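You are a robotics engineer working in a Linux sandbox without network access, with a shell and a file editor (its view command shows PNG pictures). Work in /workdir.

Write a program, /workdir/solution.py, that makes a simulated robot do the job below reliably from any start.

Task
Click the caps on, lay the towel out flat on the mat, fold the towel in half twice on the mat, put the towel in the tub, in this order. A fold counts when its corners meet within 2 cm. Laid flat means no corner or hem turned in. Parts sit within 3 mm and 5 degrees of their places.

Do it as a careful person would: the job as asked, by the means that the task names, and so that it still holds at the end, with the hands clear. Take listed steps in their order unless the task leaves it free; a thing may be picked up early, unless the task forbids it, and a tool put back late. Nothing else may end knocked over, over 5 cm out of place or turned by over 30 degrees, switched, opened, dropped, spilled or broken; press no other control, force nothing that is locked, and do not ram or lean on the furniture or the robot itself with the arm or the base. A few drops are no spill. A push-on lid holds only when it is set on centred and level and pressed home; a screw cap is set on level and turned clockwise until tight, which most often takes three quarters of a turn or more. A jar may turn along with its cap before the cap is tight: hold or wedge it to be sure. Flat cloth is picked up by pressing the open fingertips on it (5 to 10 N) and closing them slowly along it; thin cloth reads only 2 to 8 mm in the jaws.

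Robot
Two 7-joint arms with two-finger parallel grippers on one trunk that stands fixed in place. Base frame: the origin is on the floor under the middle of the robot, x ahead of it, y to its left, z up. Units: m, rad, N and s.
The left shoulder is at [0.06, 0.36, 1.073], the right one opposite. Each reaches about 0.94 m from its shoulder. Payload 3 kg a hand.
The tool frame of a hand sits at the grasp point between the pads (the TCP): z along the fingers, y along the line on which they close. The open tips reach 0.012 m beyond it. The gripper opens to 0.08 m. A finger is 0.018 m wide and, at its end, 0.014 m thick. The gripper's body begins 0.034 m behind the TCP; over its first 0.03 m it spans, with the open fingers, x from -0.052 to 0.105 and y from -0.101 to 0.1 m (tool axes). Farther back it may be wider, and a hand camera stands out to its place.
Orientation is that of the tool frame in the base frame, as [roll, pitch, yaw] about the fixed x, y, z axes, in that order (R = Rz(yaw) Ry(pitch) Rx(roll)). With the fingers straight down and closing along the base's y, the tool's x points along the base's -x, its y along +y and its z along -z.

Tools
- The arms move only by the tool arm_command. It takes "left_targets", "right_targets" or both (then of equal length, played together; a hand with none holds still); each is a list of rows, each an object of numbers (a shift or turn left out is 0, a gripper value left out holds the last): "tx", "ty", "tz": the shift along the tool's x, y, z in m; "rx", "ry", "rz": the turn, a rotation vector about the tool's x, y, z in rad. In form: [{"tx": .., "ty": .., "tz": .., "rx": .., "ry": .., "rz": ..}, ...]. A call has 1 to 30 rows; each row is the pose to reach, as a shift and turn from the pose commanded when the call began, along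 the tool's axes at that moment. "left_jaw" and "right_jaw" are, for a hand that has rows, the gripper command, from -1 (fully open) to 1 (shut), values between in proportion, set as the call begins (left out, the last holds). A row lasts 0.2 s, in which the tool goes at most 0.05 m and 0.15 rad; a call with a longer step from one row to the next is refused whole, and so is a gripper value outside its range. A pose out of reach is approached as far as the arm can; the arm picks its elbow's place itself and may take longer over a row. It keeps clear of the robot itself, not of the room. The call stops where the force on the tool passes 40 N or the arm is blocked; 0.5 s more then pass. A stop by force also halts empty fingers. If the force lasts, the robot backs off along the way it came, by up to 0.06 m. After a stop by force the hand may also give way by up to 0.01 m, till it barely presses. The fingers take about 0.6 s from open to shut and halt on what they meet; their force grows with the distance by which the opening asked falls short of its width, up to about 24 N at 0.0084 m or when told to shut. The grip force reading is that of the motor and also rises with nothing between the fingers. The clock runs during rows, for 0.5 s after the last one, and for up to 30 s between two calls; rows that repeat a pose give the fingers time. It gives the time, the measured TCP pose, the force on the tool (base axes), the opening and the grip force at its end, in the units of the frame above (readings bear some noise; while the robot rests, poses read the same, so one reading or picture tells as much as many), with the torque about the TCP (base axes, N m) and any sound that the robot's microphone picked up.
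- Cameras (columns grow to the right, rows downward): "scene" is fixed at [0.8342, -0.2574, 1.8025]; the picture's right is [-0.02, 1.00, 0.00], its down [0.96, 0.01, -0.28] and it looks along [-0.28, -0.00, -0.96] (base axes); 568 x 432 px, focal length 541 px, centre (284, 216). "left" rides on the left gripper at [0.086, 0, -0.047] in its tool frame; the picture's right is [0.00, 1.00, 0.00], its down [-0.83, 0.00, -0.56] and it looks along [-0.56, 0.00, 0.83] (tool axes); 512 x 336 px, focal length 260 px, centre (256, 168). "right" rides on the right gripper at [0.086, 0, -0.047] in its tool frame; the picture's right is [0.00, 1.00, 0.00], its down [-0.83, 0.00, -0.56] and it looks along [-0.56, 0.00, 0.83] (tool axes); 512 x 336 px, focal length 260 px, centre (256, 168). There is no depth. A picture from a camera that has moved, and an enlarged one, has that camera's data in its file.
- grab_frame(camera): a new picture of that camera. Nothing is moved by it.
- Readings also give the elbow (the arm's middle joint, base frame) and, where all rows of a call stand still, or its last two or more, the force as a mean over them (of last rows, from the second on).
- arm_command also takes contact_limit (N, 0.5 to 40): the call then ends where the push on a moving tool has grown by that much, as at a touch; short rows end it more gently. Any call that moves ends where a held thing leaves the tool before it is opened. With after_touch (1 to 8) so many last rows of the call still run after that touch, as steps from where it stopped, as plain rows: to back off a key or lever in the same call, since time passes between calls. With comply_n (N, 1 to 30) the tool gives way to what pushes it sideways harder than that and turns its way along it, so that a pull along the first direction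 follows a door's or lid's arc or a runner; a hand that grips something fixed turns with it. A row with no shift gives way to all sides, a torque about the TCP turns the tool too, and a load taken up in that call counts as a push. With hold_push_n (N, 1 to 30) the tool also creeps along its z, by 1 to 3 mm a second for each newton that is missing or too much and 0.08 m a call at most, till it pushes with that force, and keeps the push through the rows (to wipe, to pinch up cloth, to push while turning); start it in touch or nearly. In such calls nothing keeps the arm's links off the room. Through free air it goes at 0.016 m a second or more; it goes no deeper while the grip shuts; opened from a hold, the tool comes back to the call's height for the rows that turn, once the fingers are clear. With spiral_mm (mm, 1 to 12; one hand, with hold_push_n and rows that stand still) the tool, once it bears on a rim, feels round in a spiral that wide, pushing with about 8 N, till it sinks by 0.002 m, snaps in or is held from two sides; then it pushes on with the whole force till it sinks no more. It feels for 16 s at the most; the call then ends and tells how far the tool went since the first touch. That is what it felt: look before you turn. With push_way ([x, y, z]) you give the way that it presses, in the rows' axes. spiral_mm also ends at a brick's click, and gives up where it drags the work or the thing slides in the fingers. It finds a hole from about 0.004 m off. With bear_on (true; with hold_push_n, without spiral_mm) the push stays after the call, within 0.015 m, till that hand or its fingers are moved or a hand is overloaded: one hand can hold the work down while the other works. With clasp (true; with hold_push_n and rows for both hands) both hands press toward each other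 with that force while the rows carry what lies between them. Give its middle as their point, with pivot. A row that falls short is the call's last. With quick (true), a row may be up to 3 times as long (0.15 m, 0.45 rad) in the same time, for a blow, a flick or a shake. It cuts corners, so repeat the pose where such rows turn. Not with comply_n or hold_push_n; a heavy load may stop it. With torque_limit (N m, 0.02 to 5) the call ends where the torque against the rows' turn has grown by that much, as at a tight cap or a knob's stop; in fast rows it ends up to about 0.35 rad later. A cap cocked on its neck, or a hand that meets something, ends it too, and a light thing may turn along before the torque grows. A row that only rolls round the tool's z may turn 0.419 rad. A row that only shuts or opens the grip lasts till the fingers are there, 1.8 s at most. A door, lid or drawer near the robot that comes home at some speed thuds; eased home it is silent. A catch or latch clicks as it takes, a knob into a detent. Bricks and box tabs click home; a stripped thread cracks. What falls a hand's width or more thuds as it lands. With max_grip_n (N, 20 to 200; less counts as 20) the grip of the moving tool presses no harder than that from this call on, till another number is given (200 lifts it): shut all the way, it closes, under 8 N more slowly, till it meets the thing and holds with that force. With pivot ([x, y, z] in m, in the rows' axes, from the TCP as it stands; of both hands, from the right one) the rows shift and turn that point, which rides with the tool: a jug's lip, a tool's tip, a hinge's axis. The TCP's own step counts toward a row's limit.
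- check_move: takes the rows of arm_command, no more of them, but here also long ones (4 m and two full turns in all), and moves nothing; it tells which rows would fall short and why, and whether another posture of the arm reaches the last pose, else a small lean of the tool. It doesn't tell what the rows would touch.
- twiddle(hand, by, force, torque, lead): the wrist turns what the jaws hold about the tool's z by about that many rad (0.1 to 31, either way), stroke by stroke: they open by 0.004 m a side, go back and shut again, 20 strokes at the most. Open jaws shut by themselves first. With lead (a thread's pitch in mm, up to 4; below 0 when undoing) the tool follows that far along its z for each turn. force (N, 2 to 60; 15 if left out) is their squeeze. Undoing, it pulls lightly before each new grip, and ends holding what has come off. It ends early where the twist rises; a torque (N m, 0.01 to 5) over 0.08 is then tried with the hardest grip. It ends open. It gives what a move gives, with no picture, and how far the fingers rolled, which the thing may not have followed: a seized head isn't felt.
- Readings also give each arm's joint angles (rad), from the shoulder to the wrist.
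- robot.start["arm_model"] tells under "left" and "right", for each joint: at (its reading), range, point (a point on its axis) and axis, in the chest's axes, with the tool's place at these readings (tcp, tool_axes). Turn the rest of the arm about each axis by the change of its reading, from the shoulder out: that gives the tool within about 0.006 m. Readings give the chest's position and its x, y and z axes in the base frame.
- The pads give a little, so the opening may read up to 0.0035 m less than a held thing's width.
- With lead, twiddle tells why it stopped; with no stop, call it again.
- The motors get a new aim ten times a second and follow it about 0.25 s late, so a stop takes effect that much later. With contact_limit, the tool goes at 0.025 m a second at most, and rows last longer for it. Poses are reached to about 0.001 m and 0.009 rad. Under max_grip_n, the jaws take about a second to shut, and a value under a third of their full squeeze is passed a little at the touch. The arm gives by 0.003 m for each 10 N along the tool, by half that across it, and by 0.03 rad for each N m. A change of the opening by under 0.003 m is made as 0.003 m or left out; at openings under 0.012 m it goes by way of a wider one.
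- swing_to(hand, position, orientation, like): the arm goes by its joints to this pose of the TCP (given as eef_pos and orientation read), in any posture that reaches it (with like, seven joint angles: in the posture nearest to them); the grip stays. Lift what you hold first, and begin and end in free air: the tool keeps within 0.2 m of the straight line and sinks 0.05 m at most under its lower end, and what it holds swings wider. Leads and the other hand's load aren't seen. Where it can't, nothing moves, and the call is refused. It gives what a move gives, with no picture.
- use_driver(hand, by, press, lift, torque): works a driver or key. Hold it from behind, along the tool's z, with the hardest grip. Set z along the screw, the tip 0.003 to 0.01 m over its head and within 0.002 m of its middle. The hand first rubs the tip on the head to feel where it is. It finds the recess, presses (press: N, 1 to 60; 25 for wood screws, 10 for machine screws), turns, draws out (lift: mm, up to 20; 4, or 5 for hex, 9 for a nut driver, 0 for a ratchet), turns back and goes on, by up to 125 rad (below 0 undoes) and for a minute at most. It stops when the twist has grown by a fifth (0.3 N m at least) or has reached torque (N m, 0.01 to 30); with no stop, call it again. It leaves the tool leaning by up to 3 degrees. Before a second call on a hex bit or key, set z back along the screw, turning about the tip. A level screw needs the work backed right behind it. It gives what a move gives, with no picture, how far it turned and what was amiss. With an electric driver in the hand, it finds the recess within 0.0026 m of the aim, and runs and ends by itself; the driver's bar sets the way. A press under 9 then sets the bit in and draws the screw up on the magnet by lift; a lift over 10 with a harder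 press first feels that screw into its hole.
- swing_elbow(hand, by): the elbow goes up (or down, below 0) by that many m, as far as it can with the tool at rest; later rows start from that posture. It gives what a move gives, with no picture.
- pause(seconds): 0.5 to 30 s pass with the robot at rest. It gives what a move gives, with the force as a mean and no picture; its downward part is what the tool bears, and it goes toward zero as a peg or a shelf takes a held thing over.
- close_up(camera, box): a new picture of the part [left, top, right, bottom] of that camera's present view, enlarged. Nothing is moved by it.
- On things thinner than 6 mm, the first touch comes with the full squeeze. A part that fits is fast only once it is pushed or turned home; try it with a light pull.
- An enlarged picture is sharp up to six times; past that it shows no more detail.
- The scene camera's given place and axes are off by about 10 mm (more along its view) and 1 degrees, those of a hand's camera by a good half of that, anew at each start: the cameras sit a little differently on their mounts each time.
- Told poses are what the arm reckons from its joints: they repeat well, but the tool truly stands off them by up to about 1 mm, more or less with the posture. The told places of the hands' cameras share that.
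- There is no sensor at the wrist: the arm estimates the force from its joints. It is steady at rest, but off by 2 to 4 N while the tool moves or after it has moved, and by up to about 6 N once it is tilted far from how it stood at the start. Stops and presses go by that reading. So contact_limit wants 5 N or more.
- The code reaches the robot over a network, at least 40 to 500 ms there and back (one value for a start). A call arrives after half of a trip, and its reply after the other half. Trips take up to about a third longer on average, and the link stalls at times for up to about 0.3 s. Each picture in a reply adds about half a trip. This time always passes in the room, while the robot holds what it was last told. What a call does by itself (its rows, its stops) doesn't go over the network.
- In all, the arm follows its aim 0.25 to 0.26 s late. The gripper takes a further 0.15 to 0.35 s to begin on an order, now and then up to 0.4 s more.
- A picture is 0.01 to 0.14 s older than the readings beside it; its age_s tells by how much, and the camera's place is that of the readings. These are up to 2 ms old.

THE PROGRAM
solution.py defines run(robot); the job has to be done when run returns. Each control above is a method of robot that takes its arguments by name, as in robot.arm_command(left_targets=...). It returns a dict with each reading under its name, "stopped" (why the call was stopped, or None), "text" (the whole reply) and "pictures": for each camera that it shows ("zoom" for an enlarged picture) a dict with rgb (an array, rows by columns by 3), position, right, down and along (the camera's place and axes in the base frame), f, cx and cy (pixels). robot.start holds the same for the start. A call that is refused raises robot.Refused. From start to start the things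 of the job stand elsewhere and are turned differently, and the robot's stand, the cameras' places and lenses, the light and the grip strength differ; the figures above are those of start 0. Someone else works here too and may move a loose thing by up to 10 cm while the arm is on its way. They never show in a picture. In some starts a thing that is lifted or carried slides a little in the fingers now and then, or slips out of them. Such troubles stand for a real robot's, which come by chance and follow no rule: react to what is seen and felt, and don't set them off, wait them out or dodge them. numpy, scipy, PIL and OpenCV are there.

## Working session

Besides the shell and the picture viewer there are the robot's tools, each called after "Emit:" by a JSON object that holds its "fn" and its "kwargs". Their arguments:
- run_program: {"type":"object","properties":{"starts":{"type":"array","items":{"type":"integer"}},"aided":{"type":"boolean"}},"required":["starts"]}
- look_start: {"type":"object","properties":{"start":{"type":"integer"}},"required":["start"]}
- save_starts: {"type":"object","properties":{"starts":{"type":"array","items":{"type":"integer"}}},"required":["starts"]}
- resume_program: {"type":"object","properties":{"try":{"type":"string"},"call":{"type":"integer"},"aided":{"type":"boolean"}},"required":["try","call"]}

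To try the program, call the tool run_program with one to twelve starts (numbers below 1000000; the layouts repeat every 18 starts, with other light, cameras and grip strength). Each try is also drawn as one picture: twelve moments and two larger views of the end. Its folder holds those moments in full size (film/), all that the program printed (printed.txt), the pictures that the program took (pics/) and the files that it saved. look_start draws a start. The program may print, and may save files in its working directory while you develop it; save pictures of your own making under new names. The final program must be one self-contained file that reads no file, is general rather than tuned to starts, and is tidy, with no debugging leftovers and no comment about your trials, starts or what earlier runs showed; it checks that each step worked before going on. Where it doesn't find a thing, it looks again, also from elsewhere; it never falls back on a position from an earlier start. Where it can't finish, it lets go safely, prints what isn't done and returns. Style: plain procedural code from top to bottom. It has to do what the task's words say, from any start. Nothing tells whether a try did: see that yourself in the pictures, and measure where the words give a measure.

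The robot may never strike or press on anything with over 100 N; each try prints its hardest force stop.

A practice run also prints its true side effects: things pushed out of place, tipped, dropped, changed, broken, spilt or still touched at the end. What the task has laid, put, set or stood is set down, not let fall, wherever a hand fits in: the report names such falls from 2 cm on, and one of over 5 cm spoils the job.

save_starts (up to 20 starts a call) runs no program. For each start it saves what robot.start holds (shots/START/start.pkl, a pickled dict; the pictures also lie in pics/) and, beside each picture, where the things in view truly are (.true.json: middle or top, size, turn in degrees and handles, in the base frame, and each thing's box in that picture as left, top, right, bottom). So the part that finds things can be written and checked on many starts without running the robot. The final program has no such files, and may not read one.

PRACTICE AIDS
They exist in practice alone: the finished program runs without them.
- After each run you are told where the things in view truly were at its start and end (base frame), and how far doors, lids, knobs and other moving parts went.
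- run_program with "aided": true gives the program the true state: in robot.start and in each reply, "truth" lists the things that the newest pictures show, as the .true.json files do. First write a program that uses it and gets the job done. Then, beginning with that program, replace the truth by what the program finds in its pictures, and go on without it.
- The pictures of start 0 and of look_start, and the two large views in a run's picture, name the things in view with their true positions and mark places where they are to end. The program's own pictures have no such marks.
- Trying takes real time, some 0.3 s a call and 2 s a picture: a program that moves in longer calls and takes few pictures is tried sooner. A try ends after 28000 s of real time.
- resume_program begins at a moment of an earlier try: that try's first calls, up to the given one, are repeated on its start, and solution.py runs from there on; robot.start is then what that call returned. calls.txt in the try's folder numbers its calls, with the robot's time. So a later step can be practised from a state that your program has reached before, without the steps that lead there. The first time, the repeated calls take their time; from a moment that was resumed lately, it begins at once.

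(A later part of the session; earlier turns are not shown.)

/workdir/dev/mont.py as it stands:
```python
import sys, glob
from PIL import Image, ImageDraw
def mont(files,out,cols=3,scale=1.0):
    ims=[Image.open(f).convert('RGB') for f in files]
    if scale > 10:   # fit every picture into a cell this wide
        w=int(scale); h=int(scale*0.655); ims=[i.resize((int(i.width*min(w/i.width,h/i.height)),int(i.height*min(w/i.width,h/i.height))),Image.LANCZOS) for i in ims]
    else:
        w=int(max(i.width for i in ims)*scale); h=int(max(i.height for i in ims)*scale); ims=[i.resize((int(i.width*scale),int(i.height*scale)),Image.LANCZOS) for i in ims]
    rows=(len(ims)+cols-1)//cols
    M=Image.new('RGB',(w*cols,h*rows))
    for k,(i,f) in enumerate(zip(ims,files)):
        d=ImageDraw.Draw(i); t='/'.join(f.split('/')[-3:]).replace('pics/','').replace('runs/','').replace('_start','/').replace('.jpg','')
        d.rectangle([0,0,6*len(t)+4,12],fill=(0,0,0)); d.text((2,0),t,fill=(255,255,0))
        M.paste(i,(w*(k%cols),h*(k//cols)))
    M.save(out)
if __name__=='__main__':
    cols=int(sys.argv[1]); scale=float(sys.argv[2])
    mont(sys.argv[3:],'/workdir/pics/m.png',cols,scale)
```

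Emit:
{"fn": "run_program", "kwargs": {"starts": [200,201,202,203,204,205,206,207,208,209,210,211]}}

```text
start 200: the program ran to its end; ended at 519 s after 308 calls; force stops 8, the hardest at 40 N; side effects: none; picture: runs/098_start200/film.png
truly, at the start (base frame, m): glue manifold middle [0.472, -0.353, 0.764], turned -76.0 degrees; yellow port cap middle [0.345, -0.493, 0.749], turned -166.0 degrees; yellow port cap middle [0.463, -0.461, 0.749], turned 159.0 degrees; yellow port cap middle [0.516, -0.494, 0.749], turned -116.0 degrees; yellow port cap middle [0.598, -0.404, 0.749], turned 155.0 degrees; towel middle [0.661, 0.234, 0.758], its own corners [[0.644, 0.229, 0.741], [0.655, 0.162, 0.757], [0.633, 0.174, 0.763], [0.666, 0.358, 0.741]], 26% lying open; mat top [0.54, -0.155, 0.741], turned -90.0 degrees; tub middle [0.44, 0.17, 0.765], turned -90.0 degrees; new screen middle [0.775, -0.055, 0.765], turned -90.0 degrees; burnt screen middle [0.79, 0.005, 0.765], turned -90.0 degrees; screen retainer middle [0.82, 0.065, 0.745], turned -90.0 degrees; glue filter base middle [0.795, -0.17, 0.803], turned -90.0 degrees; rubber stamp middle [0.49, 0.455, 0.918], turned -90.0 degrees
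truly, at the end (base frame, m): glue manifold middle [0.471, -0.351, 0.764], turned -73.0 degrees; yellow port cap middle [0.454, -0.297, 0.785], turned -113.0 degrees; yellow port cap middle [0.476, -0.369, 0.784], turned -173.0 degrees; yellow port cap middle [0.465, -0.333, 0.785], turned -65.0 degrees; yellow port cap middle [0.488, -0.406, 0.784], turned 133.0 degrees; towel middle [0.442, 0.171, 0.748], its own corners [[0.385, 0.098, 0.755], [0.383, 0.094, 0.748], [0.369, 0.097, 0.748], [0.368, 0.107, 0.745]], 27% lying open; mat top [0.54, -0.155, 0.741], turned -90.0 degrees; tub top [0.44, 0.17, 0.744], turned -90.0 degrees; test record slip middle [0.375, 0.44, 0.881], its own corners [[0.325, 0.474, 0.88], [0.325, 0.406, 0.881], [0.425, 0.406, 0.88], [0.425, 0.474, 0.88]], 100% lying open; rubber stamp middle [0.49, 0.455, 0.918], turned -90.0 degrees; scrap tray middle [0.72, -0.425, 0.755], turned -90.0 degrees; tub middle [0.44, 0.17, 0.765], turned -90.0 degrees; filter bell middle [0.785, -0.295, 0.777], turned -90.0 degrees
The job is done.

start 201: the program ran to its end; ended at 721 s after 397 calls; force stops 7, the hardest at 40 N; side effects: none; picture: runs/098_start201/film.png
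truly, at the start (base frame, m): glue manifold middle [0.585, -0.419, 0.763], turned -89.0 degrees; yellow port cap middle [0.634, -0.374, 0.749], turned -160.0 degrees; yellow port cap middle [0.489, -0.379, 0.749], turned -36.0 degrees; yellow port cap middle [0.386, -0.386, 0.749], turned 22.0 degrees; yellow port cap middle [0.47, -0.432, 0.749], turned -61.0 degrees; towel middle [0.68, 0.172, 0.756], its own corners [[0.658, 0.177, 0.741], [0.61, 0.128, 0.755], [0.646, 0.152, 0.773], [0.749, 0.232, 0.741]], 28% lying open; mat top [0.54, -0.155, 0.741], turned -90.0 degrees; tub top [0.44, 0.17, 0.744], turned -90.0 degrees; scrap tray middle [0.72, -0.425, 0.755], turned -90.0 degrees; tub middle [0.44, 0.17, 0.765], turned -90.0 degrees; filter bell middle [0.785, -0.295, 0.777], turned -90.0 degrees; black thumb nut middle [0.815, -0.36, 0.749], turned -90.0 degrees
truly, at the end (base frame, m): glue manifold middle [0.589, -0.417, 0.763], turned -90.0 degrees; yellow port cap middle [0.59, -0.398, 0.784], turned 134.0 degrees; yellow port cap middle [0.589, -0.474, 0.784], turned -109.0 degrees; yellow port cap middle [0.59, -0.36, 0.784], turned -36.0 degrees; yellow port cap middle [0.589, -0.436, 0.784], turned -119.0 degrees; towel middle [0.447, 0.169, 0.748], its own corners [[0.375, 0.095, 0.746], [0.376, 0.102, 0.745], [0.394, 0.097, 0.759], [0.386, 0.099, 0.765]], 26% lying open; mat top [0.54, -0.155, 0.741], turned -90.0 degrees; tub top [0.44, 0.171, 0.744], turned -90.0 degrees; scrap tray middle [0.72, -0.425, 0.755], turned -90.0 degrees; tub middle [0.44, 0.171, 0.765], turned -90.0 degrees; filter bell middle [0.785, -0.295, 0.777], turned -90.0 degrees
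The job is done.

start 202: the program ran to its end; ended at 686 s after 381 calls; force stops 11, the hardest at 40 N; side effects: none; picture: runs/098_start202/film.png
truly, at the start (base frame, m): glue manifold middle [0.511, -0.686, 0.763], turned -92.0 degrees; yellow port cap middle [0.326, -0.628, 0.749], turned 34.0 degrees; yellow port cap middle [0.4, -0.68, 0.749], turned -173.0 degrees; yellow port cap middle [0.38, -0.747, 0.749], turned 62.0 degrees; yellow port cap middle [0.321, -0.747, 0.749], turned 97.0 degrees; towel middle [0.605, -0.123, 0.755], its own corners [[0.588, -0.118, 0.741], [0.568, -0.193, 0.743], [0.555, -0.166, 0.759], [0.669, -0.017, 0.741]], 28% lying open; mat top [0.49, -0.405, 0.741], turned -90.0 degrees; tub top [0.39, -0.08, 0.744], turned -90.0 degrees; rubber stamp middle [0.44, 0.205, 0.918], turned -90.0 degrees; tub middle [0.39, -0.08, 0.765], turned -90.0 degrees; test record slip middle [0.325, 0.19, 0.881], its own corners [[0.275, 0.224, 0.88], [0.275, 0.156, 0.881], [0.375, 0.156, 0.88], [0.375, 0.224, 0.88]], 100% lying open; test record slip middle [0.329, 0.262, 0.881], its own corners [[0.279, 0.296, 0.88], [0.279, 0.228, 0.88], [0.379, 0.228, 0.88], [0.379, 0.296, 0.88]], 100% lying open; stem guide block middle [0.54, 0.285, 0.895], turned -96.0 degrees; ink pad middle [0.435, 0.305, 0.886], turned -88.0 degrees; filter bell middle [0.735, -0.545, 0.777], turned -90.0 degrees; press ram middle [0.68, 0.295, 1.043], slid to 0.0 (shut 0.0, open 0.026)
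truly, at the end (base frame, m): glue manifold middle [0.511, -0.686, 0.763], turned -92.0 degrees; yellow port cap middle [0.511, -0.705, 0.784], turned -23.0 degrees; yellow port cap middle [0.51, -0.743, 0.784], turned 100.0 degrees; yellow port cap middle [0.512, -0.667, 0.784], turned 91.0 degrees; yellow port cap middle [0.513, -0.629, 0.784], turned -99.0 degrees; towel middle [0.395, -0.085, 0.748], its own corners [[0.339, -0.157, 0.761], [0.331, -0.164, 0.749], [0.325, -0.159, 0.75], [0.325, -0.154, 0.748]], 27% lying open; mat top [0.49, -0.405, 0.741], turned -90.0 degrees; tub top [0.39, -0.08, 0.744], turned -90.0 degrees; rubber stamp middle [0.44, 0.205, 0.918], turned -90.0 degrees; test record slip middle [0.325, 0.19, 0.881], its own corners [[0.275, 0.224, 0.88], [0.275, 0.156, 0.881], [0.375, 0.156, 0.88], [0.375, 0.224, 0.88]], 100% lying open; test record slip middle [0.329, 0.262, 0.881], its own corners [[0.279, 0.296, 0.88], [0.279, 0.228, 0.88], [0.379, 0.228, 0.88], [0.379, 0.296, 0.88]], 100% lying open; ink pad middle [0.435, 0.305, 0.886], turned -88.0 degrees; stem guide block middle [0.54, 0.285, 0.895], turned -96.0 degrees; stem guide block middle [0.545, 0.37, 0.895], turned -82.0 degrees; press ram middle [0.68, 0.295, 1.043], slid to 0.0 (shut 0.0, open 0.026); scrap tray middle [0.67, -0.675, 0.755], turned -90.0 degrees
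truly, parts that move: press ram slides from 0 (shut) to 26 (open) mm: 0 at the start, 0 to 0 on the way, 0 at the end; press lever turns from 0 (shut) to 105 (open) degrees: -0 at the start, -0 to -0 on the way, -0 at the end
The job is done.

start 203: the program ran to its end; ended at 563 s after 313 calls; force stops 5, the hardest at 40 N; side effects: none; picture: runs/098_start203/film.png
truly, at the start (base frame, m): glue manifold middle [0.558, -0.52, 0.763], turned 146.0 degrees; yellow port cap middle [0.441, -0.486, 0.749], turned 22.0 degrees; yellow port cap middle [0.448, -0.55, 0.749], turned -56.0 degrees; yellow port cap middle [0.367, -0.464, 0.749], turned -34.0 degrees; yellow port cap middle [0.37, -0.515, 0.749], turned 44.0 degrees; towel middle [0.698, 0.085, 0.755], its own corners [[0.678, 0.092, 0.741], [0.652, 0.017, 0.745], [0.658, 0.039, 0.749], [0.776, 0.183, 0.741]], 29% lying open; mat top [0.54, -0.255, 0.741], turned -90.0 degrees; tub top [0.44, 0.07, 0.744], turned -90.0 degrees; tub middle [0.44, 0.07, 0.765], turned -90.0 degrees; new screen middle [0.775, -0.155, 0.765], turned -90.0 degrees; burnt screen middle [0.79, -0.095, 0.765], turned -90.0 degrees; rubber stamp middle [0.49, 0.355, 0.918], turned -90.0 degrees; test record slip middle [0.375, 0.34, 0.881], its own corners [[0.325, 0.374, 0.88], [0.325, 0.306, 0.881], [0.425, 0.306, 0.88], [0.425, 0.374, 0.88]], 100% lying open; screen retainer middle [0.82, -0.035, 0.745], turned -90.0 degrees
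truly, at the end (base frame, m): glue manifold middle [0.559, -0.522, 0.763], turned 147.0 degrees; yellow port cap middle [0.607, -0.553, 0.784], turned -51.0 degrees; yellow port cap middle [0.575, -0.532, 0.784], turned -106.0 degrees; yellow port cap middle [0.543, -0.511, 0.784], turned -45.0 degrees; yellow port cap middle [0.511, -0.49, 0.784], turned 44.0 degrees; towel middle [0.449, 0.073, 0.748], its own corners [[0.383, 0.008, 0.752], [0.388, -0.007, 0.747], [0.381, -0.005, 0.746], [0.381, 0.003, 0.745]], 26% lying open; mat top [0.54, -0.255, 0.741], turned -90.0 degrees; tub top [0.44, 0.07, 0.744], turned -90.0 degrees; test record slip middle [0.375, 0.34, 0.881], its own corners [[0.325, 0.374, 0.88], [0.325, 0.306, 0.881], [0.425, 0.306, 0.88], [0.425, 0.374, 0.88]], 100% lying open; rubber stamp middle [0.49, 0.355, 0.918], turned -90.0 degrees; test record slip middle [0.379, 0.412, 0.881], its own corners [[0.329, 0.446, 0.88], [0.329, 0.378, 0.88], [0.429, 0.378, 0.88], [0.429, 0.446, 0.88]], 100% lying open; ink pad middle [0.485, 0.455, 0.886], turned -88.0 degrees; test record slip middle [0.375, 0.484, 0.881], its own corners [[0.325, 0.518, 0.88], [0.325, 0.45, 0.88], [0.425, 0.45, 0.88], [0.425, 0.518, 0.88]], 100% lying open; scrap tray middle [0.72, -0.525, 0.755], turned -90.0 degrees; tub middle [0.44, 0.07, 0.765], turned -90.0 degrees; filter bell middle [0.785, -0.395, 0.777], turned -90.0 degrees
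The job is done.

start 204: the program ran to its end; ended at 636 s after 404 calls; force stops 1, the hardest at 40 N; side effects: none; picture: runs/098_start204/film.png
truly, at the start (base frame, m): glue manifold middle [0.509, -0.645, 0.763], turned -156.0 degrees; yellow port cap middle [0.399, -0.645, 0.749], turned 127.0 degrees; yellow port cap middle [0.591, -0.726, 0.749], turned -78.0 degrees; yellow port cap middle [0.302, -0.748, 0.749], turned 177.0 degrees; yellow port cap middle [0.512, -0.739, 0.749], turned -138.0 degrees; towel middle [0.624, -0.042, 0.755], its own corners [[0.601, -0.036, 0.741], [0.562, -0.103, 0.748], [0.595, -0.05, 0.765], [0.691, 0.048, 0.741]], 28% lying open; mat top [0.49, -0.405, 0.741], turned -90.0 degrees; tub top [0.39, -0.08, 0.744], turned -90.0 degrees; rubber stamp middle [0.44, 0.205, 0.918], turned -90.0 degrees; screen retainer middle [0.77, -0.185, 0.745], turned -90.0 degrees; tub middle [0.39, -0.08, 0.765], turned -90.0 degrees; burnt screen middle [0.74, -0.245, 0.765], turned -90.0 degrees; test record slip middle [0.325, 0.19, 0.881], its own corners [[0.275, 0.224, 0.88], [0.275, 0.156, 0.881], [0.375, 0.156, 0.88], [0.375, 0.224, 0.88]], 100% lying open; ink pad middle [0.435, 0.305, 0.886], turned -88.0 degrees; new screen middle [0.725, -0.305, 0.765], turned -90.0 degrees; test record slip middle [0.329, 0.262, 0.881], its own corners [[0.279, 0.296, 0.88], [0.279, 0.228, 0.88], [0.379, 0.228, 0.88], [0.379, 0.296, 0.88]], 100% lying open
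truly, at the end (base frame, m): glue manifold middle [0.506, -0.646, 0.763], turned -156.0 degrees; yellow port cap middle [0.454, -0.669, 0.784], turned -174.0 degrees; yellow port cap middle [0.558, -0.622, 0.784], turned -26.0 degrees; yellow port cap middle [0.488, -0.654, 0.784], turned -108.0 degrees; yellow port cap middle [0.523, -0.638, 0.784], turned -31.0 degrees; towel middle [0.396, -0.079, 0.748], its own corners [[0.337, -0.157, 0.755], [0.335, -0.158, 0.747], [0.329, -0.156, 0.746], [0.328, -0.147, 0.745]], 26% lying open; mat top [0.49, -0.405, 0.741], turned -90.0 degrees; tub top [0.39, -0.079, 0.744], turned -90.0 degrees; rubber stamp middle [0.44, 0.205, 0.918], turned -90.0 degrees; test record slip middle [0.325, 0.19, 0.881], its own corners [[0.275, 0.224, 0.88], [0.275, 0.156, 0.881], [0.375, 0.156, 0.88], [0.375, 0.224, 0.88]], 100% lying open; test record slip middle [0.329, 0.262, 0.881], its own corners [[0.279, 0.296, 0.88], [0.279, 0.228, 0.88], [0.379, 0.228, 0.88], [0.379, 0.296, 0.88]], 100% lying open; ink pad middle [0.435, 0.305, 0.886], turned -88.0 degrees; test record slip middle [0.325, 0.334, 0.881], its own corners [[0.275, 0.368, 0.88], [0.275, 0.3, 0.88], [0.375, 0.3, 0.88], [0.375, 0.368, 0.88]], 100% lying open; stem guide block middle [0.54, 0.285, 0.895], turned -96.0 degrees; scrap tray middle [0.67, -0.675, 0.755], turned -90.0 degrees; filter bell middle [0.735, -0.545, 0.777], turned -90.0 degrees
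The job is done.

start 205: the program ran to its end; ended at 1408 s after 733 calls; force stops 1, the hardest at 40 N; side effects: none; picture: runs/098_start205/film.png
truly, at the start (base frame, m): glue manifold middle [0.682, -0.487, 0.763], turned -94.0 degrees; yellow port cap middle [0.472, -0.45, 0.749], turned -31.0 degrees; yellow port cap middle [0.55, -0.441, 0.749], turned -150.0 degrees; yellow port cap middle [0.617, -0.435, 0.749], turned -75.0 degrees; yellow port cap middle [0.523, -0.486, 0.749], turned 136.0 degrees; towel middle [0.793, 0.158, 0.756], its own corners [[0.77, 0.153, 0.741], [0.761, 0.08, 0.744], [0.744, 0.13, 0.766], [0.835, 0.248, 0.741]], 26% lying open; mat top [0.64, -0.205, 0.741], turned -90.0 degrees; tub top [0.54, 0.12, 0.744], turned -90.0 degrees; tub middle [0.54, 0.12, 0.765], turned -90.0 degrees; new screen middle [0.875, -0.105, 0.765], turned -90.0 degrees; burnt screen middle [0.89, -0.045, 0.765], turned -90.0 degrees
truly, at the end (base frame, m): glue manifold middle [0.687, -0.489, 0.763], turned -94.0 degrees; yellow port cap middle [0.692, -0.432, 0.784], turned 26.0 degrees; yellow port cap middle [0.686, -0.507, 0.784], turned 145.0 degrees; yellow port cap middle [0.683, -0.545, 0.784], turned -149.0 degrees; yellow port cap middle [0.689, -0.47, 0.784], turned -170.0 degrees; towel middle [0.578, -0.227, 0.749], its own corners [[0.481, -0.06, 0.746], [0.682, -0.106, 0.763], [0.692, -0.382, 0.745], [0.498, -0.337, 0.742]], 67% lying open; mat top [0.64, -0.205, 0.741], turned -90.0 degrees; tub top [0.54, 0.12, 0.744], turned -90.0 degrees; test record slip middle [0.475, 0.39, 0.881], its own corners [[0.425, 0.424, 0.88], [0.425, 0.356, 0.881], [0.525, 0.356, 0.88], [0.525, 0.424, 0.88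]], 100% lying open; tub middle [0.54, 0.12, 0.765], turned -90.0 degrees
Stopped: the towel could not be laid out flat.
Not done: lay the towel out flat, fold it twice, put it in the tub.

start 206: the program ran to its end; ended at 147 s after 95 calls; force stops 0; side effects: none; picture: runs/098_start206/film.png
truly, at the start (base frame, m): glue manifold middle [0.451, -0.539, 0.763], turned -9.0 degrees; yellow port cap middle [0.357, -0.612, 0.749], turned 35.0 degrees; yellow port cap middle [0.571, -0.567, 0.749], turned 46.0 degrees; yellow port cap middle [0.414, -0.646, 0.749], turned 119.0 degrees; yellow port cap middle [0.546, -0.642, 0.749], turned 9.0 degrees; towel middle [0.588, -0.02, 0.755], its own corners [[0.57, -0.016, 0.741], [0.535, -0.076, 0.755], [0.553, -0.078, 0.753], [0.633, 0.084, 0.741]], 28% lying open; mat top [0.49, -0.305, 0.741], turned -90.0 degrees; tub top [0.39, 0.02, 0.744], turned -90.0 degrees; tub middle [0.39, 0.02, 0.765], turned -90.0 degrees; burnt screen middle [0.74, -0.145, 0.765], turned -90.0 degrees; new screen middle [0.725, -0.205, 0.765], turned -90.0 degrees; rubber stamp middle [0.44, 0.305, 0.918], turned -90.0 degrees; screen retainer middle [0.77, -0.085, 0.745], turned -90.0 degrees; test record slip middle [0.325, 0.29, 0.881], its own corners [[0.275, 0.324, 0.88], [0.275, 0.256, 0.881], [0.375, 0.256, 0.88], [0.375, 0.324, 0.88]], 100% lying open
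truly, at the end (base frame, m): glue manifold middle [0.448, -0.54, 0.763], turned -9.0 degrees; yellow port cap middle [0.467, -0.543, 0.784], turned 105.0 degrees; yellow port cap middle [0.504, -0.549, 0.784], turned 32.0 degrees; yellow port cap middle [0.493, -0.386, 0.75], turned -162.0 degrees; yellow port cap middle [0.429, -0.537, 0.784], turned 103.0 degrees; towel middle [0.588, -0.02, 0.755], its own corners [[0.57, -0.016, 0.741], [0.535, -0.076, 0.755], [0.553, -0.078, 0.753], [0.633, 0.084, 0.741]], 28% lying open; mat top [0.49, -0.305, 0.741], turned -90.0 degrees; tub top [0.39, 0.02, 0.744], turned -90.0 degrees; rubber stamp middle [0.44, 0.305, 0.918], turned -90.0 degrees; test record slip middle [0.325, 0.29, 0.881], its own corners [[0.275, 0.324, 0.88], [0.275, 0.256, 0.881], [0.375, 0.256, 0.88], [0.375, 0.324, 0.88]], 100% lying open; test record slip middle [0.329, 0.362, 0.881], its own corners [[0.279, 0.396, 0.88], [0.279, 0.328, 0.88], [0.379, 0.328, 0.88], [0.379, 0.396, 0.88]], 100% lying open; scrap tray middle [0.67, -0.575, 0.755], turned -90.0 degrees; filter bell middle [0.735, -0.445, 0.777], turned -90.0 degrees; tub middle [0.39, 0.02, 0.765], turned -90.0 degrees; black thumb nut middle [0.765, -0.51, 0.749], turned -90.0 degrees; glue filter base middle [0.745, -0.32, 0.803], turned -90.0 degrees
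Stopped: 1 of the ports have no cap.
Not done: click the caps on, lay the towel out flat, fold it twice, put it in the tub.

start 207: the program ran to its end; ended at 1464 s after 819 calls; force stops 20, the hardest at 40 N; side effects: none; picture: runs/098_start207/film.png
truly, at the start (base frame, m): glue manifold middle [0.58, -0.519, 0.763], turned -151.0 degrees; yellow port cap middle [0.47, -0.557, 0.749], turned -110.0 degrees; yellow port cap middle [0.372, -0.393, 0.749], turned 66.0 degrees; yellow port cap middle [0.572, -0.432, 0.749], turned -64.0 degrees; yellow port cap middle [0.418, -0.428, 0.749], turned 24.0 degrees; towel middle [0.69, 0.085, 0.755], its own corners [[0.668, 0.085, 0.741], [0.657, 0.012, 0.749], [0.654, 0.031, 0.752], [0.738, 0.179, 0.741]], 27% lying open; mat top [0.59, -0.205, 0.741], turned -90.0 degrees; tub top [0.49, 0.12, 0.744], turned -90.0 degrees; tub middle [0.49, 0.12, 0.765], turned -90.0 degrees; new screen middle [0.825, -0.105, 0.765], turned -90.0 degrees; burnt screen middle [0.84, -0.045, 0.765], turned -90.0 degrees; screen retainer middle [0.87, 0.015, 0.745], turned -90.0 degrees; glue filter base middle [0.845, -0.22, 0.803], turned -90.0 degrees; scrap tray middle [0.77, -0.475, 0.755], turned -90.0 degrees
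truly, at the end (base frame, m): glue manifold middle [0.583, -0.522, 0.763], turned -151.0 degrees; yellow port cap middle [0.633, -0.494, 0.784], turned -34.0 degrees; yellow port cap middle [0.533, -0.549, 0.784], turned -94.0 degrees; yellow port cap middle [0.567, -0.531, 0.784], turned -144.0 degrees; yellow port cap middle [0.6, -0.513, 0.784], turned -93.0 degrees; towel middle [0.563, -0.204, 0.744], its own corners [[0.704, -0.054, 0.742], [0.417, -0.075, 0.743], [0.413, -0.339, 0.746], [0.7, -0.345, 0.742]], 89% lying open; mat top [0.59, -0.205, 0.741], turned -90.0 degrees; tub top [0.49, 0.12, 0.744], turned -90.0 degrees; test record slip middle [0.425, 0.39, 0.881], its own corners [[0.375, 0.424, 0.88], [0.375, 0.356, 0.881], [0.475, 0.356, 0.88], [0.475, 0.424, 0.88]], 100% lying open; test record slip middle [0.429, 0.462, 0.881], its own corners [[0.379, 0.496, 0.88], [0.379, 0.428, 0.88], [0.479, 0.428, 0.88], [0.479, 0.496, 0.88]], 100% lying open; rubber stamp middle [0.54, 0.405, 0.918], turned -90.0 degrees; ink pad middle [0.535, 0.505, 0.886], turned -88.0 degrees; stem guide block middle [0.64, 0.485, 0.895], turned -96.0 degrees; tub middle [0.49, 0.12, 0.765], turned -90.0 degrees; scrap tray middle [0.77, -0.475, 0.755], turned -90.0 degrees
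Stopped: the towel could not be laid out flat.
Not done: lay the towel out flat, fold it twice, put it in the tub.

start 208: the program ran to its end; ended at 498 s after 305 calls; force stops 1, the hardest at 40 N; side effects: none; picture: runs/098_start208/film.png
truly, at the start (base frame, m): glue manifold middle [0.615, -0.501, 0.764], turned -143.0 degrees; yellow port cap middle [0.693, -0.644, 0.749], turned -116.0 degrees; yellow port cap middle [0.513, -0.521, 0.749], turned -1.0 degrees; yellow port cap middle [0.472, -0.533, 0.749], turned -5.0 degrees; yellow port cap middle [0.595, -0.611, 0.749], turned 43.0 degrees; towel middle [0.743, -0.022, 0.755], its own corners [[0.722, -0.019, 0.741], [0.71, -0.094, 0.744], [0.711, -0.079, 0.749], [0.802, 0.087, 0.741]], 29% lying open; mat top [0.64, -0.305, 0.741], turned -90.0 degrees; tub top [0.54, 0.02, 0.744], turned -90.0 degrees; tub middle [0.54, 0.02, 0.765], turned -90.0 degrees; rubber stamp middle [0.59, 0.305, 0.918], turned -90.0 degrees; test record slip middle [0.475, 0.29, 0.881], its own corners [[0.425, 0.324, 0.88], [0.425, 0.256, 0.881], [0.525, 0.256, 0.88], [0.525, 0.324, 0.88]], 100% lying open; burnt screen middle [0.89, -0.145, 0.765], turned -90.0 degrees; test record slip middle [0.479, 0.362, 0.881], its own corners [[0.429, 0.396, 0.88], [0.429, 0.328, 0.88], [0.529, 0.328, 0.88], [0.529, 0.396, 0.88]], 100% lying open; new screen middle [0.875, -0.205, 0.765], turned -90.0 degrees
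truly, at the end (base frame, m): glue manifold middle [0.616, -0.501, 0.764], turned -143.0 degrees; yellow port cap middle [0.631, -0.49, 0.785], turned -38.0 degrees; yellow port cap middle [0.601, -0.513, 0.784], turned -32.0 degrees; yellow port cap middle [0.57, -0.536, 0.784], turned -6.0 degrees; yellow port cap middle [0.662, -0.468, 0.785], turned 165.0 degrees; towel middle [0.542, 0.018, 0.748], its own corners [[0.483, -0.055, 0.755], [0.479, -0.057, 0.749], [0.468, -0.052, 0.753], [0.466, -0.045, 0.748]], 27% lying open; mat top [0.64, -0.305, 0.741], turned -90.0 degrees; tub top [0.54, 0.02, 0.744], turned -90.0 degrees; test record slip middle [0.475, 0.29, 0.881], its own corners [[0.425, 0.324, 0.88], [0.425, 0.256, 0.881], [0.525, 0.256, 0.88], [0.525, 0.324, 0.88]], 100% lying open; test record slip middle [0.479, 0.362, 0.881], its own corners [[0.429, 0.396, 0.88], [0.429, 0.328, 0.88], [0.529, 0.328, 0.88], [0.529, 0.396, 0.88]], 100% lying open; rubber stamp middle [0.59, 0.305, 0.918], turned -90.0 degrees; tub middle [0.54, 0.02, 0.765], turned -90.0 degrees
The job is done.

start 209: the program ran to its end; ended at 460 s after 255 calls; force stops 0; side effects: none; picture: runs/098_start209/film.png
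truly, at the start (base frame, m): glue manifold middle [0.615, -0.455, 0.763], turned 180.0 degrees; yellow port cap middle [0.508, -0.468, 0.749], turned 63.0 degrees; yellow port cap middle [0.428, -0.509, 0.749], turned -159.0 degrees; yellow port cap middle [0.672, -0.406, 0.749], turned -114.0 degrees; yellow port cap middle [0.582, -0.528, 0.749], turned 164.0 degrees; towel middle [0.732, 0.121, 0.756], its own corners [[0.71, 0.115, 0.741], [0.7, 0.067, 0.757], [0.713, 0.048, 0.754], [0.735, 0.238, 0.741]], 28% lying open; mat top [0.59, -0.205, 0.741], turned -90.0 degrees; tub top [0.49, 0.12, 0.744], turned -90.0 degrees; tub middle [0.49, 0.12, 0.765], turned -90.0 degrees; burnt screen middle [0.84, -0.045, 0.765], turned -90.0 degrees; new screen middle [0.825, -0.105, 0.765], turned -90.0 degrees; screen retainer middle [0.87, 0.015, 0.745], turned -90.0 degrees
truly, at the end (base frame, m): glue manifold middle [0.63, -0.451, 0.763], turned -180.0 degrees; yellow port cap middle [0.611, -0.452, 0.784], turned 73.0 degrees; yellow port cap middle [0.573, -0.452, 0.784], turned -103.0 degrees; yellow port cap middle [0.649, -0.451, 0.784], turned 161.0 degrees; yellow port cap middle [0.536, -0.283, 0.751], turned -92.0 degrees; towel middle [0.732, 0.121, 0.756], its own corners [[0.71, 0.115, 0.741], [0.7, 0.067, 0.757], [0.713, 0.048, 0.754], [0.735, 0.238, 0.741]], 28% lying open; mat top [0.59, -0.205, 0.741], turned -90.0 degrees; tub top [0.49, 0.12, 0.744], turned -90.0 degrees; tub middle [0.49, 0.12, 0.765], turned -90.0 degrees; scrap tray middle [0.77, -0.475, 0.755], turned -90.0 degrees
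Stopped: 1 of the ports have no cap.
Not done: click the caps on, lay the towel out flat, fold it twice, put it in the tub.

start 210: the program ran to its end; ended at 583 s after 331 calls; force stops 3, the hardest at 40 N; side effects: none; picture: runs/098_start210/film.png
truly, at the start (base frame, m): glue manifold middle [0.667, -0.472, 0.764], turned 106.0 degrees; yellow port cap middle [0.513, -0.61, 0.749], turned 20.0 degrees; yellow port cap middle [0.471, -0.577, 0.749], turned -159.0 degrees; yellow port cap middle [0.721, -0.607, 0.749], turned 66.0 degrees; yellow port cap middle [0.465, -0.48, 0.749], turned 127.0 degrees; towel middle [0.771, 0.09, 0.756], its own corners [[0.751, 0.094, 0.741], [0.723, 0.029, 0.75], [0.724, 0.036, 0.754], [0.812, 0.195, 0.741]], 26% lying open; mat top [0.64, -0.255, 0.741], turned -90.0 degrees; tub top [0.54, 0.07, 0.744], turned -90.0 degrees; tub middle [0.54, 0.07, 0.765], turned -90.0 degrees; test record slip middle [0.475, 0.34, 0.881], its own corners [[0.425, 0.374, 0.88], [0.425, 0.306, 0.881], [0.525, 0.306, 0.88], [0.525, 0.374, 0.88]], 100% lying open; rubber stamp middle [0.59, 0.355, 0.918], turned -90.0 degrees
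truly, at the end (base frame, m): glue manifold middle [0.669, -0.473, 0.764], turned 107.0 degrees; yellow port cap middle [0.653, -0.419, 0.785], turned 70.0 degrees; yellow port cap middle [0.675, -0.491, 0.784], turned -130.0 degrees; yellow port cap middle [0.664, -0.455, 0.784], turned 118.0 degrees; yellow port cap middle [0.685, -0.528, 0.784], turned 86.0 degrees; towel middle [0.542, 0.07, 0.748], its own corners [[0.484, -0.002, 0.755], [0.476, -0.007, 0.75], [0.474, -0.004, 0.75], [0.472, 0.004, 0.746]], 27% lying open; mat top [0.64, -0.255, 0.741], turned -90.0 degrees; tub top [0.54, 0.07, 0.744], turned -90.0 degrees; test record slip middle [0.475, 0.34, 0.881], its own corners [[0.425, 0.374, 0.88], [0.425, 0.306, 0.881], [0.525, 0.306, 0.88], [0.525, 0.374, 0.88]], 100% lying open; test record slip middle [0.479, 0.412, 0.881], its own corners [[0.429, 0.446, 0.88], [0.429, 0.378, 0.88], [0.529, 0.378, 0.88], [0.529, 0.446, 0.88]], 100% lying open; rubber stamp middle [0.59, 0.355, 0.918], turned -90.0 degrees; test record slip middle [0.475, 0.484, 0.881], its own corners [[0.425, 0.518, 0.88], [0.425, 0.45, 0.88], [0.525, 0.45, 0.88], [0.525, 0.518, 0.88]], 100% lying open; ink pad middle [0.585, 0.455, 0.886], turned -88.0 degrees; stem guide block middle [0.69, 0.435, 0.895], turned -96.0 degrees; tub middle [0.54, 0.07, 0.765], turned -90.0 degrees
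The job is done.

start 211: the program ran to its end; ended at 614 s after 312 calls; force stops 2, the hardest at 40 N; side effects: none; picture: runs/098_start211/film.png
truly, at the start (base frame, m): glue manifold middle [0.59, -0.35, 0.764], turned -138.0 degrees; yellow port cap middle [0.32, -0.457, 0.749], turned -133.0 degrees; yellow port cap middle [0.409, -0.379, 0.749], turned -95.0 degrees; yellow port cap middle [0.572, -0.497, 0.749], turned -169.0 degrees; yellow port cap middle [0.487, -0.389, 0.749], turned -4.0 degrees; towel middle [0.668, 0.179, 0.756], its own corners [[0.645, 0.176, 0.741], [0.628, 0.117, 0.767], [0.646, 0.11, 0.758], [0.714, 0.3, 0.741]], 31% lying open; mat top [0.54, -0.155, 0.741], turned -90.0 degrees; tub middle [0.44, 0.17, 0.765], turned -90.0 degrees; burnt screen middle [0.79, 0.005, 0.765], turned -90.0 degrees; new screen middle [0.775, -0.055, 0.765], turned -90.0 degrees; screen retainer middle [0.82, 0.065, 0.745], turned -90.0 degrees; scrap tray middle [0.72, -0.425, 0.755], turned -90.0 degrees; test record slip middle [0.375, 0.44, 0.881], its own corners [[0.325, 0.474, 0.88], [0.325, 0.406, 0.881], [0.425, 0.406, 0.88], [0.425, 0.474, 0.88]], 100% lying open; filter bell middle [0.785, -0.295, 0.777], turned -90.0 degrees; glue filter base middle [0.795, -0.17, 0.803], turned -90.0 degrees
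truly, at the end (base frame, m): glue manifold middle [0.59, -0.349, 0.764], turned -137.0 degrees; yellow port cap middle [0.604, -0.337, 0.785], turned -176.0 degrees; yellow port cap middle [0.548, -0.388, 0.784], turned -88.0 degrees; yellow port cap middle [0.632, -0.311, 0.785], turned -61.0 degrees; yellow port cap middle [0.576, -0.362, 0.784], turned 39.0 degrees; towel middle [0.446, 0.167, 0.748], its own corners [[0.384, 0.095, 0.754], [0.381, 0.091, 0.752], [0.376, 0.095, 0.753], [0.373, 0.103, 0.747]], 27% lying open; mat top [0.54, -0.155, 0.741], turned -90.0 degrees; tub top [0.44, 0.17, 0.744], turned -90.0 degrees; test record slip middle [0.375, 0.44, 0.881], its own corners [[0.325, 0.474, 0.88], [0.325, 0.406, 0.881], [0.425, 0.406, 0.88], [0.425, 0.474, 0.88]], 100% lying open; scrap tray middle [0.72, -0.425, 0.755], turned -90.0 degrees; tub middle [0.44, 0.17, 0.765], turned -90.0 degrees; filter bell middle [0.785, -0.295, 0.777], turned -90.0 degrees
The job is done.
```

```bash
cd /workdir; cp solution.py dev/final_098.py; for d in runs/098_*; do echo $d $(cat $d/printed.txt) $(tail -1 $d/calls.txt); done
```

```text
runs/098_start200 The job is done. 308 518.8 s swing_to
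runs/098_start201 The job is done. 397 720.5 s swing_to
runs/098_start202 The job is done. 381 686.4 s swing_to
runs/098_start203 The job is done. 313 562.9 s swing_to
runs/098_start204 The job is done. 404 635.5 s swing_to
runs/098_start205 Stopped: the towel could not be laid out flat. Not done: lay the towel out flat, fold it twice, put it in the tub. 733 1407.9 s swing_to
runs/098_start206 Stopped: 1 of the ports have no cap. Not done: click the caps on, lay the towel out flat, fold it twice, put it in the tub. 95 147.1 s swing_to
runs/098_start207 Stopped: the towel could not be laid out flat. Not done: lay the towel out flat, fold it twice, put it in the tub. 800 1464.2 s swing_to
runs/098_start208 The job is done. 305 498.4 s swing_to
runs/098_start209 Stopped: 1 of the ports have no cap. Not done: click the caps on, lay the towel out flat, fold it twice, put it in the tub. 255 460.3 s swing_to
runs/098_start210 The job is done. 331 583.2 s swing_to
runs/098_start211 The job is done. 312 613.8 s swing_to
```

View /workdir/runs/098_start206/film.png

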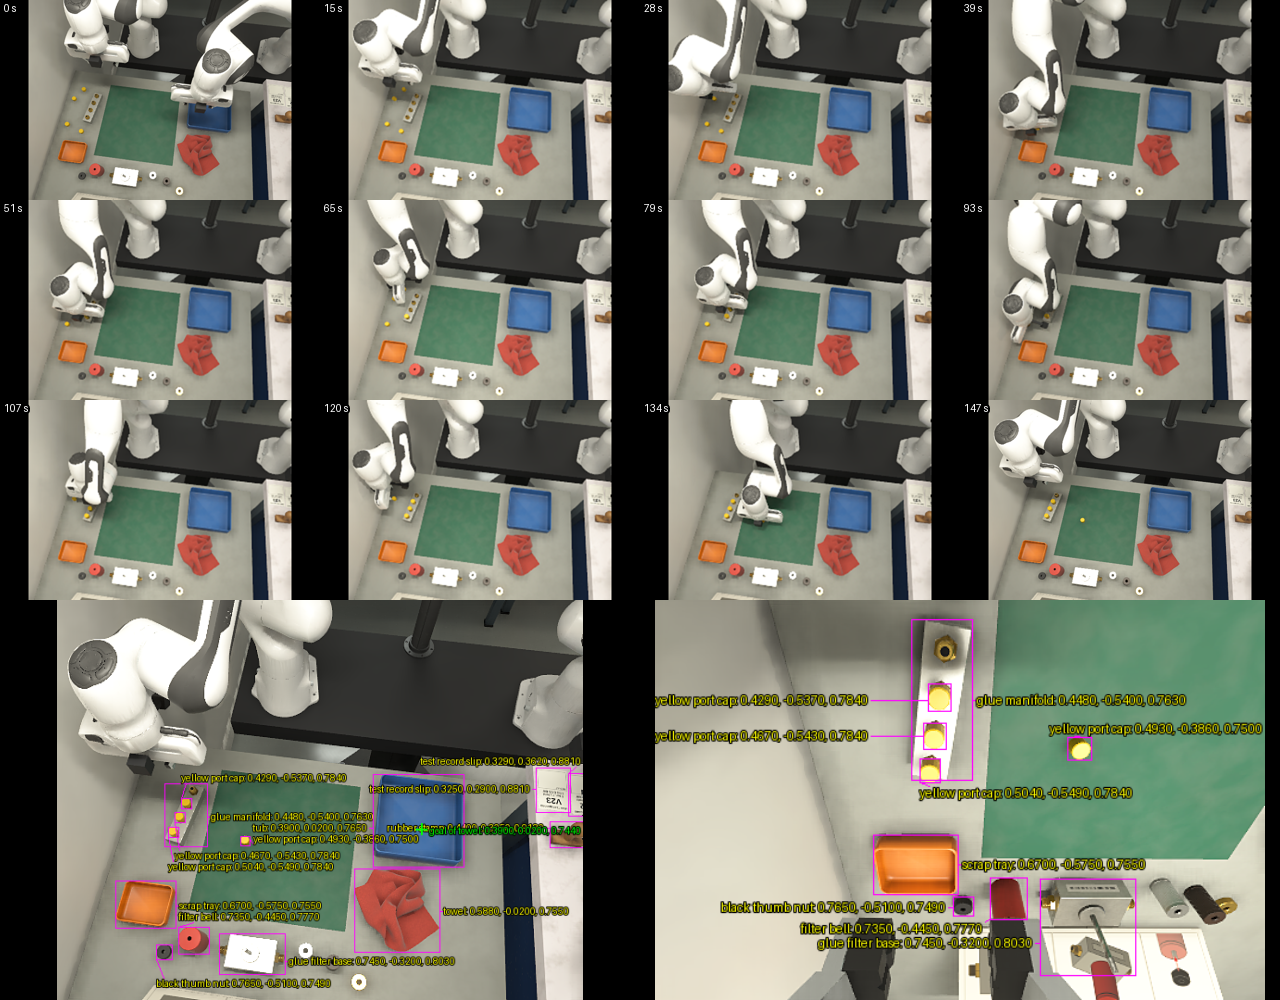

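```bash
cd /workdir; ls runs/098_start206/pics/*.png | wc -l; ls runs/098_start206/pics/ | grep png | tr '\n' ' '; echo; ls runs/098_start209/pics/ | grep png | tr '\n' ' '; python3 dev/mont.py 6 320 $(ls runs/098_start206/pics/*.png | tail -18); cp pics/m.png pics/m206.png; python3 dev/mont.py 8 240 $(ls runs/098_start209/pics/*.png | tail -56)
```

```text
30
000_left.png 000_right.png 000_scene.png 003_left.png 006_left.png 009_left.png 014_right.png 016_right.png 020_right.png 023_right.png 024_zoom.png 029_zoom.png 036_zoom.png 045_right.png 046_zoom.png 050_zoom.png 057_zoom.png 066_right.png 067_zoom.png 071_zoom.png 079_zoom.png 088_right.png 089_zoom.png 092_zoom.png 107_right.png 108_zoom.png 111_right.png 112_zoom.png 114_right.png 115_zoom.png 
000_left.png 000_right.png 000_scene.png 003_left.png 006_left.png 009_left.png 014_right.png 016_right.png 020_right.png 023_right.png 024_zoom.png 028_zoom.png 037_zoom.png 046_right.png 047_zoom.png 051_zoom.png 058_zoom.png 067_right.png 068_zoom.png 072_zoom.png 079_zoom.png 088_right.png 089_zoom.png 093_zoom.png 106_right.png 107_zoom.png 111_zoom.png 118_zoom.png 125_right.png 127_right.png 128_zoom.png 137_right.png 138_zoom.png 142_zoom.png 149_zoom.png 156_right.png 157_zoom.png 159_right.png 160_zoom.png 169_right.png 170_zoom.png 174_zoom.png 180_zoom.png 187_right.png 189_right.png 190_zoom.png 199_right.png 200_zoom.png 203_zoom.png 210_right.png 211_zoom.png 213_right.png 214_zoom.png 217_zoom.png 224_zoom.png 231_right.png 233_right.png 234_zoom.png 243_right.png 244_zoom.png 247_zoom.png 253_zoom.png 260_right.png 262_right.png 263_zoom.png 271_right.png 272_zoom.png 276_zoom.png 282_zoom.png 
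```

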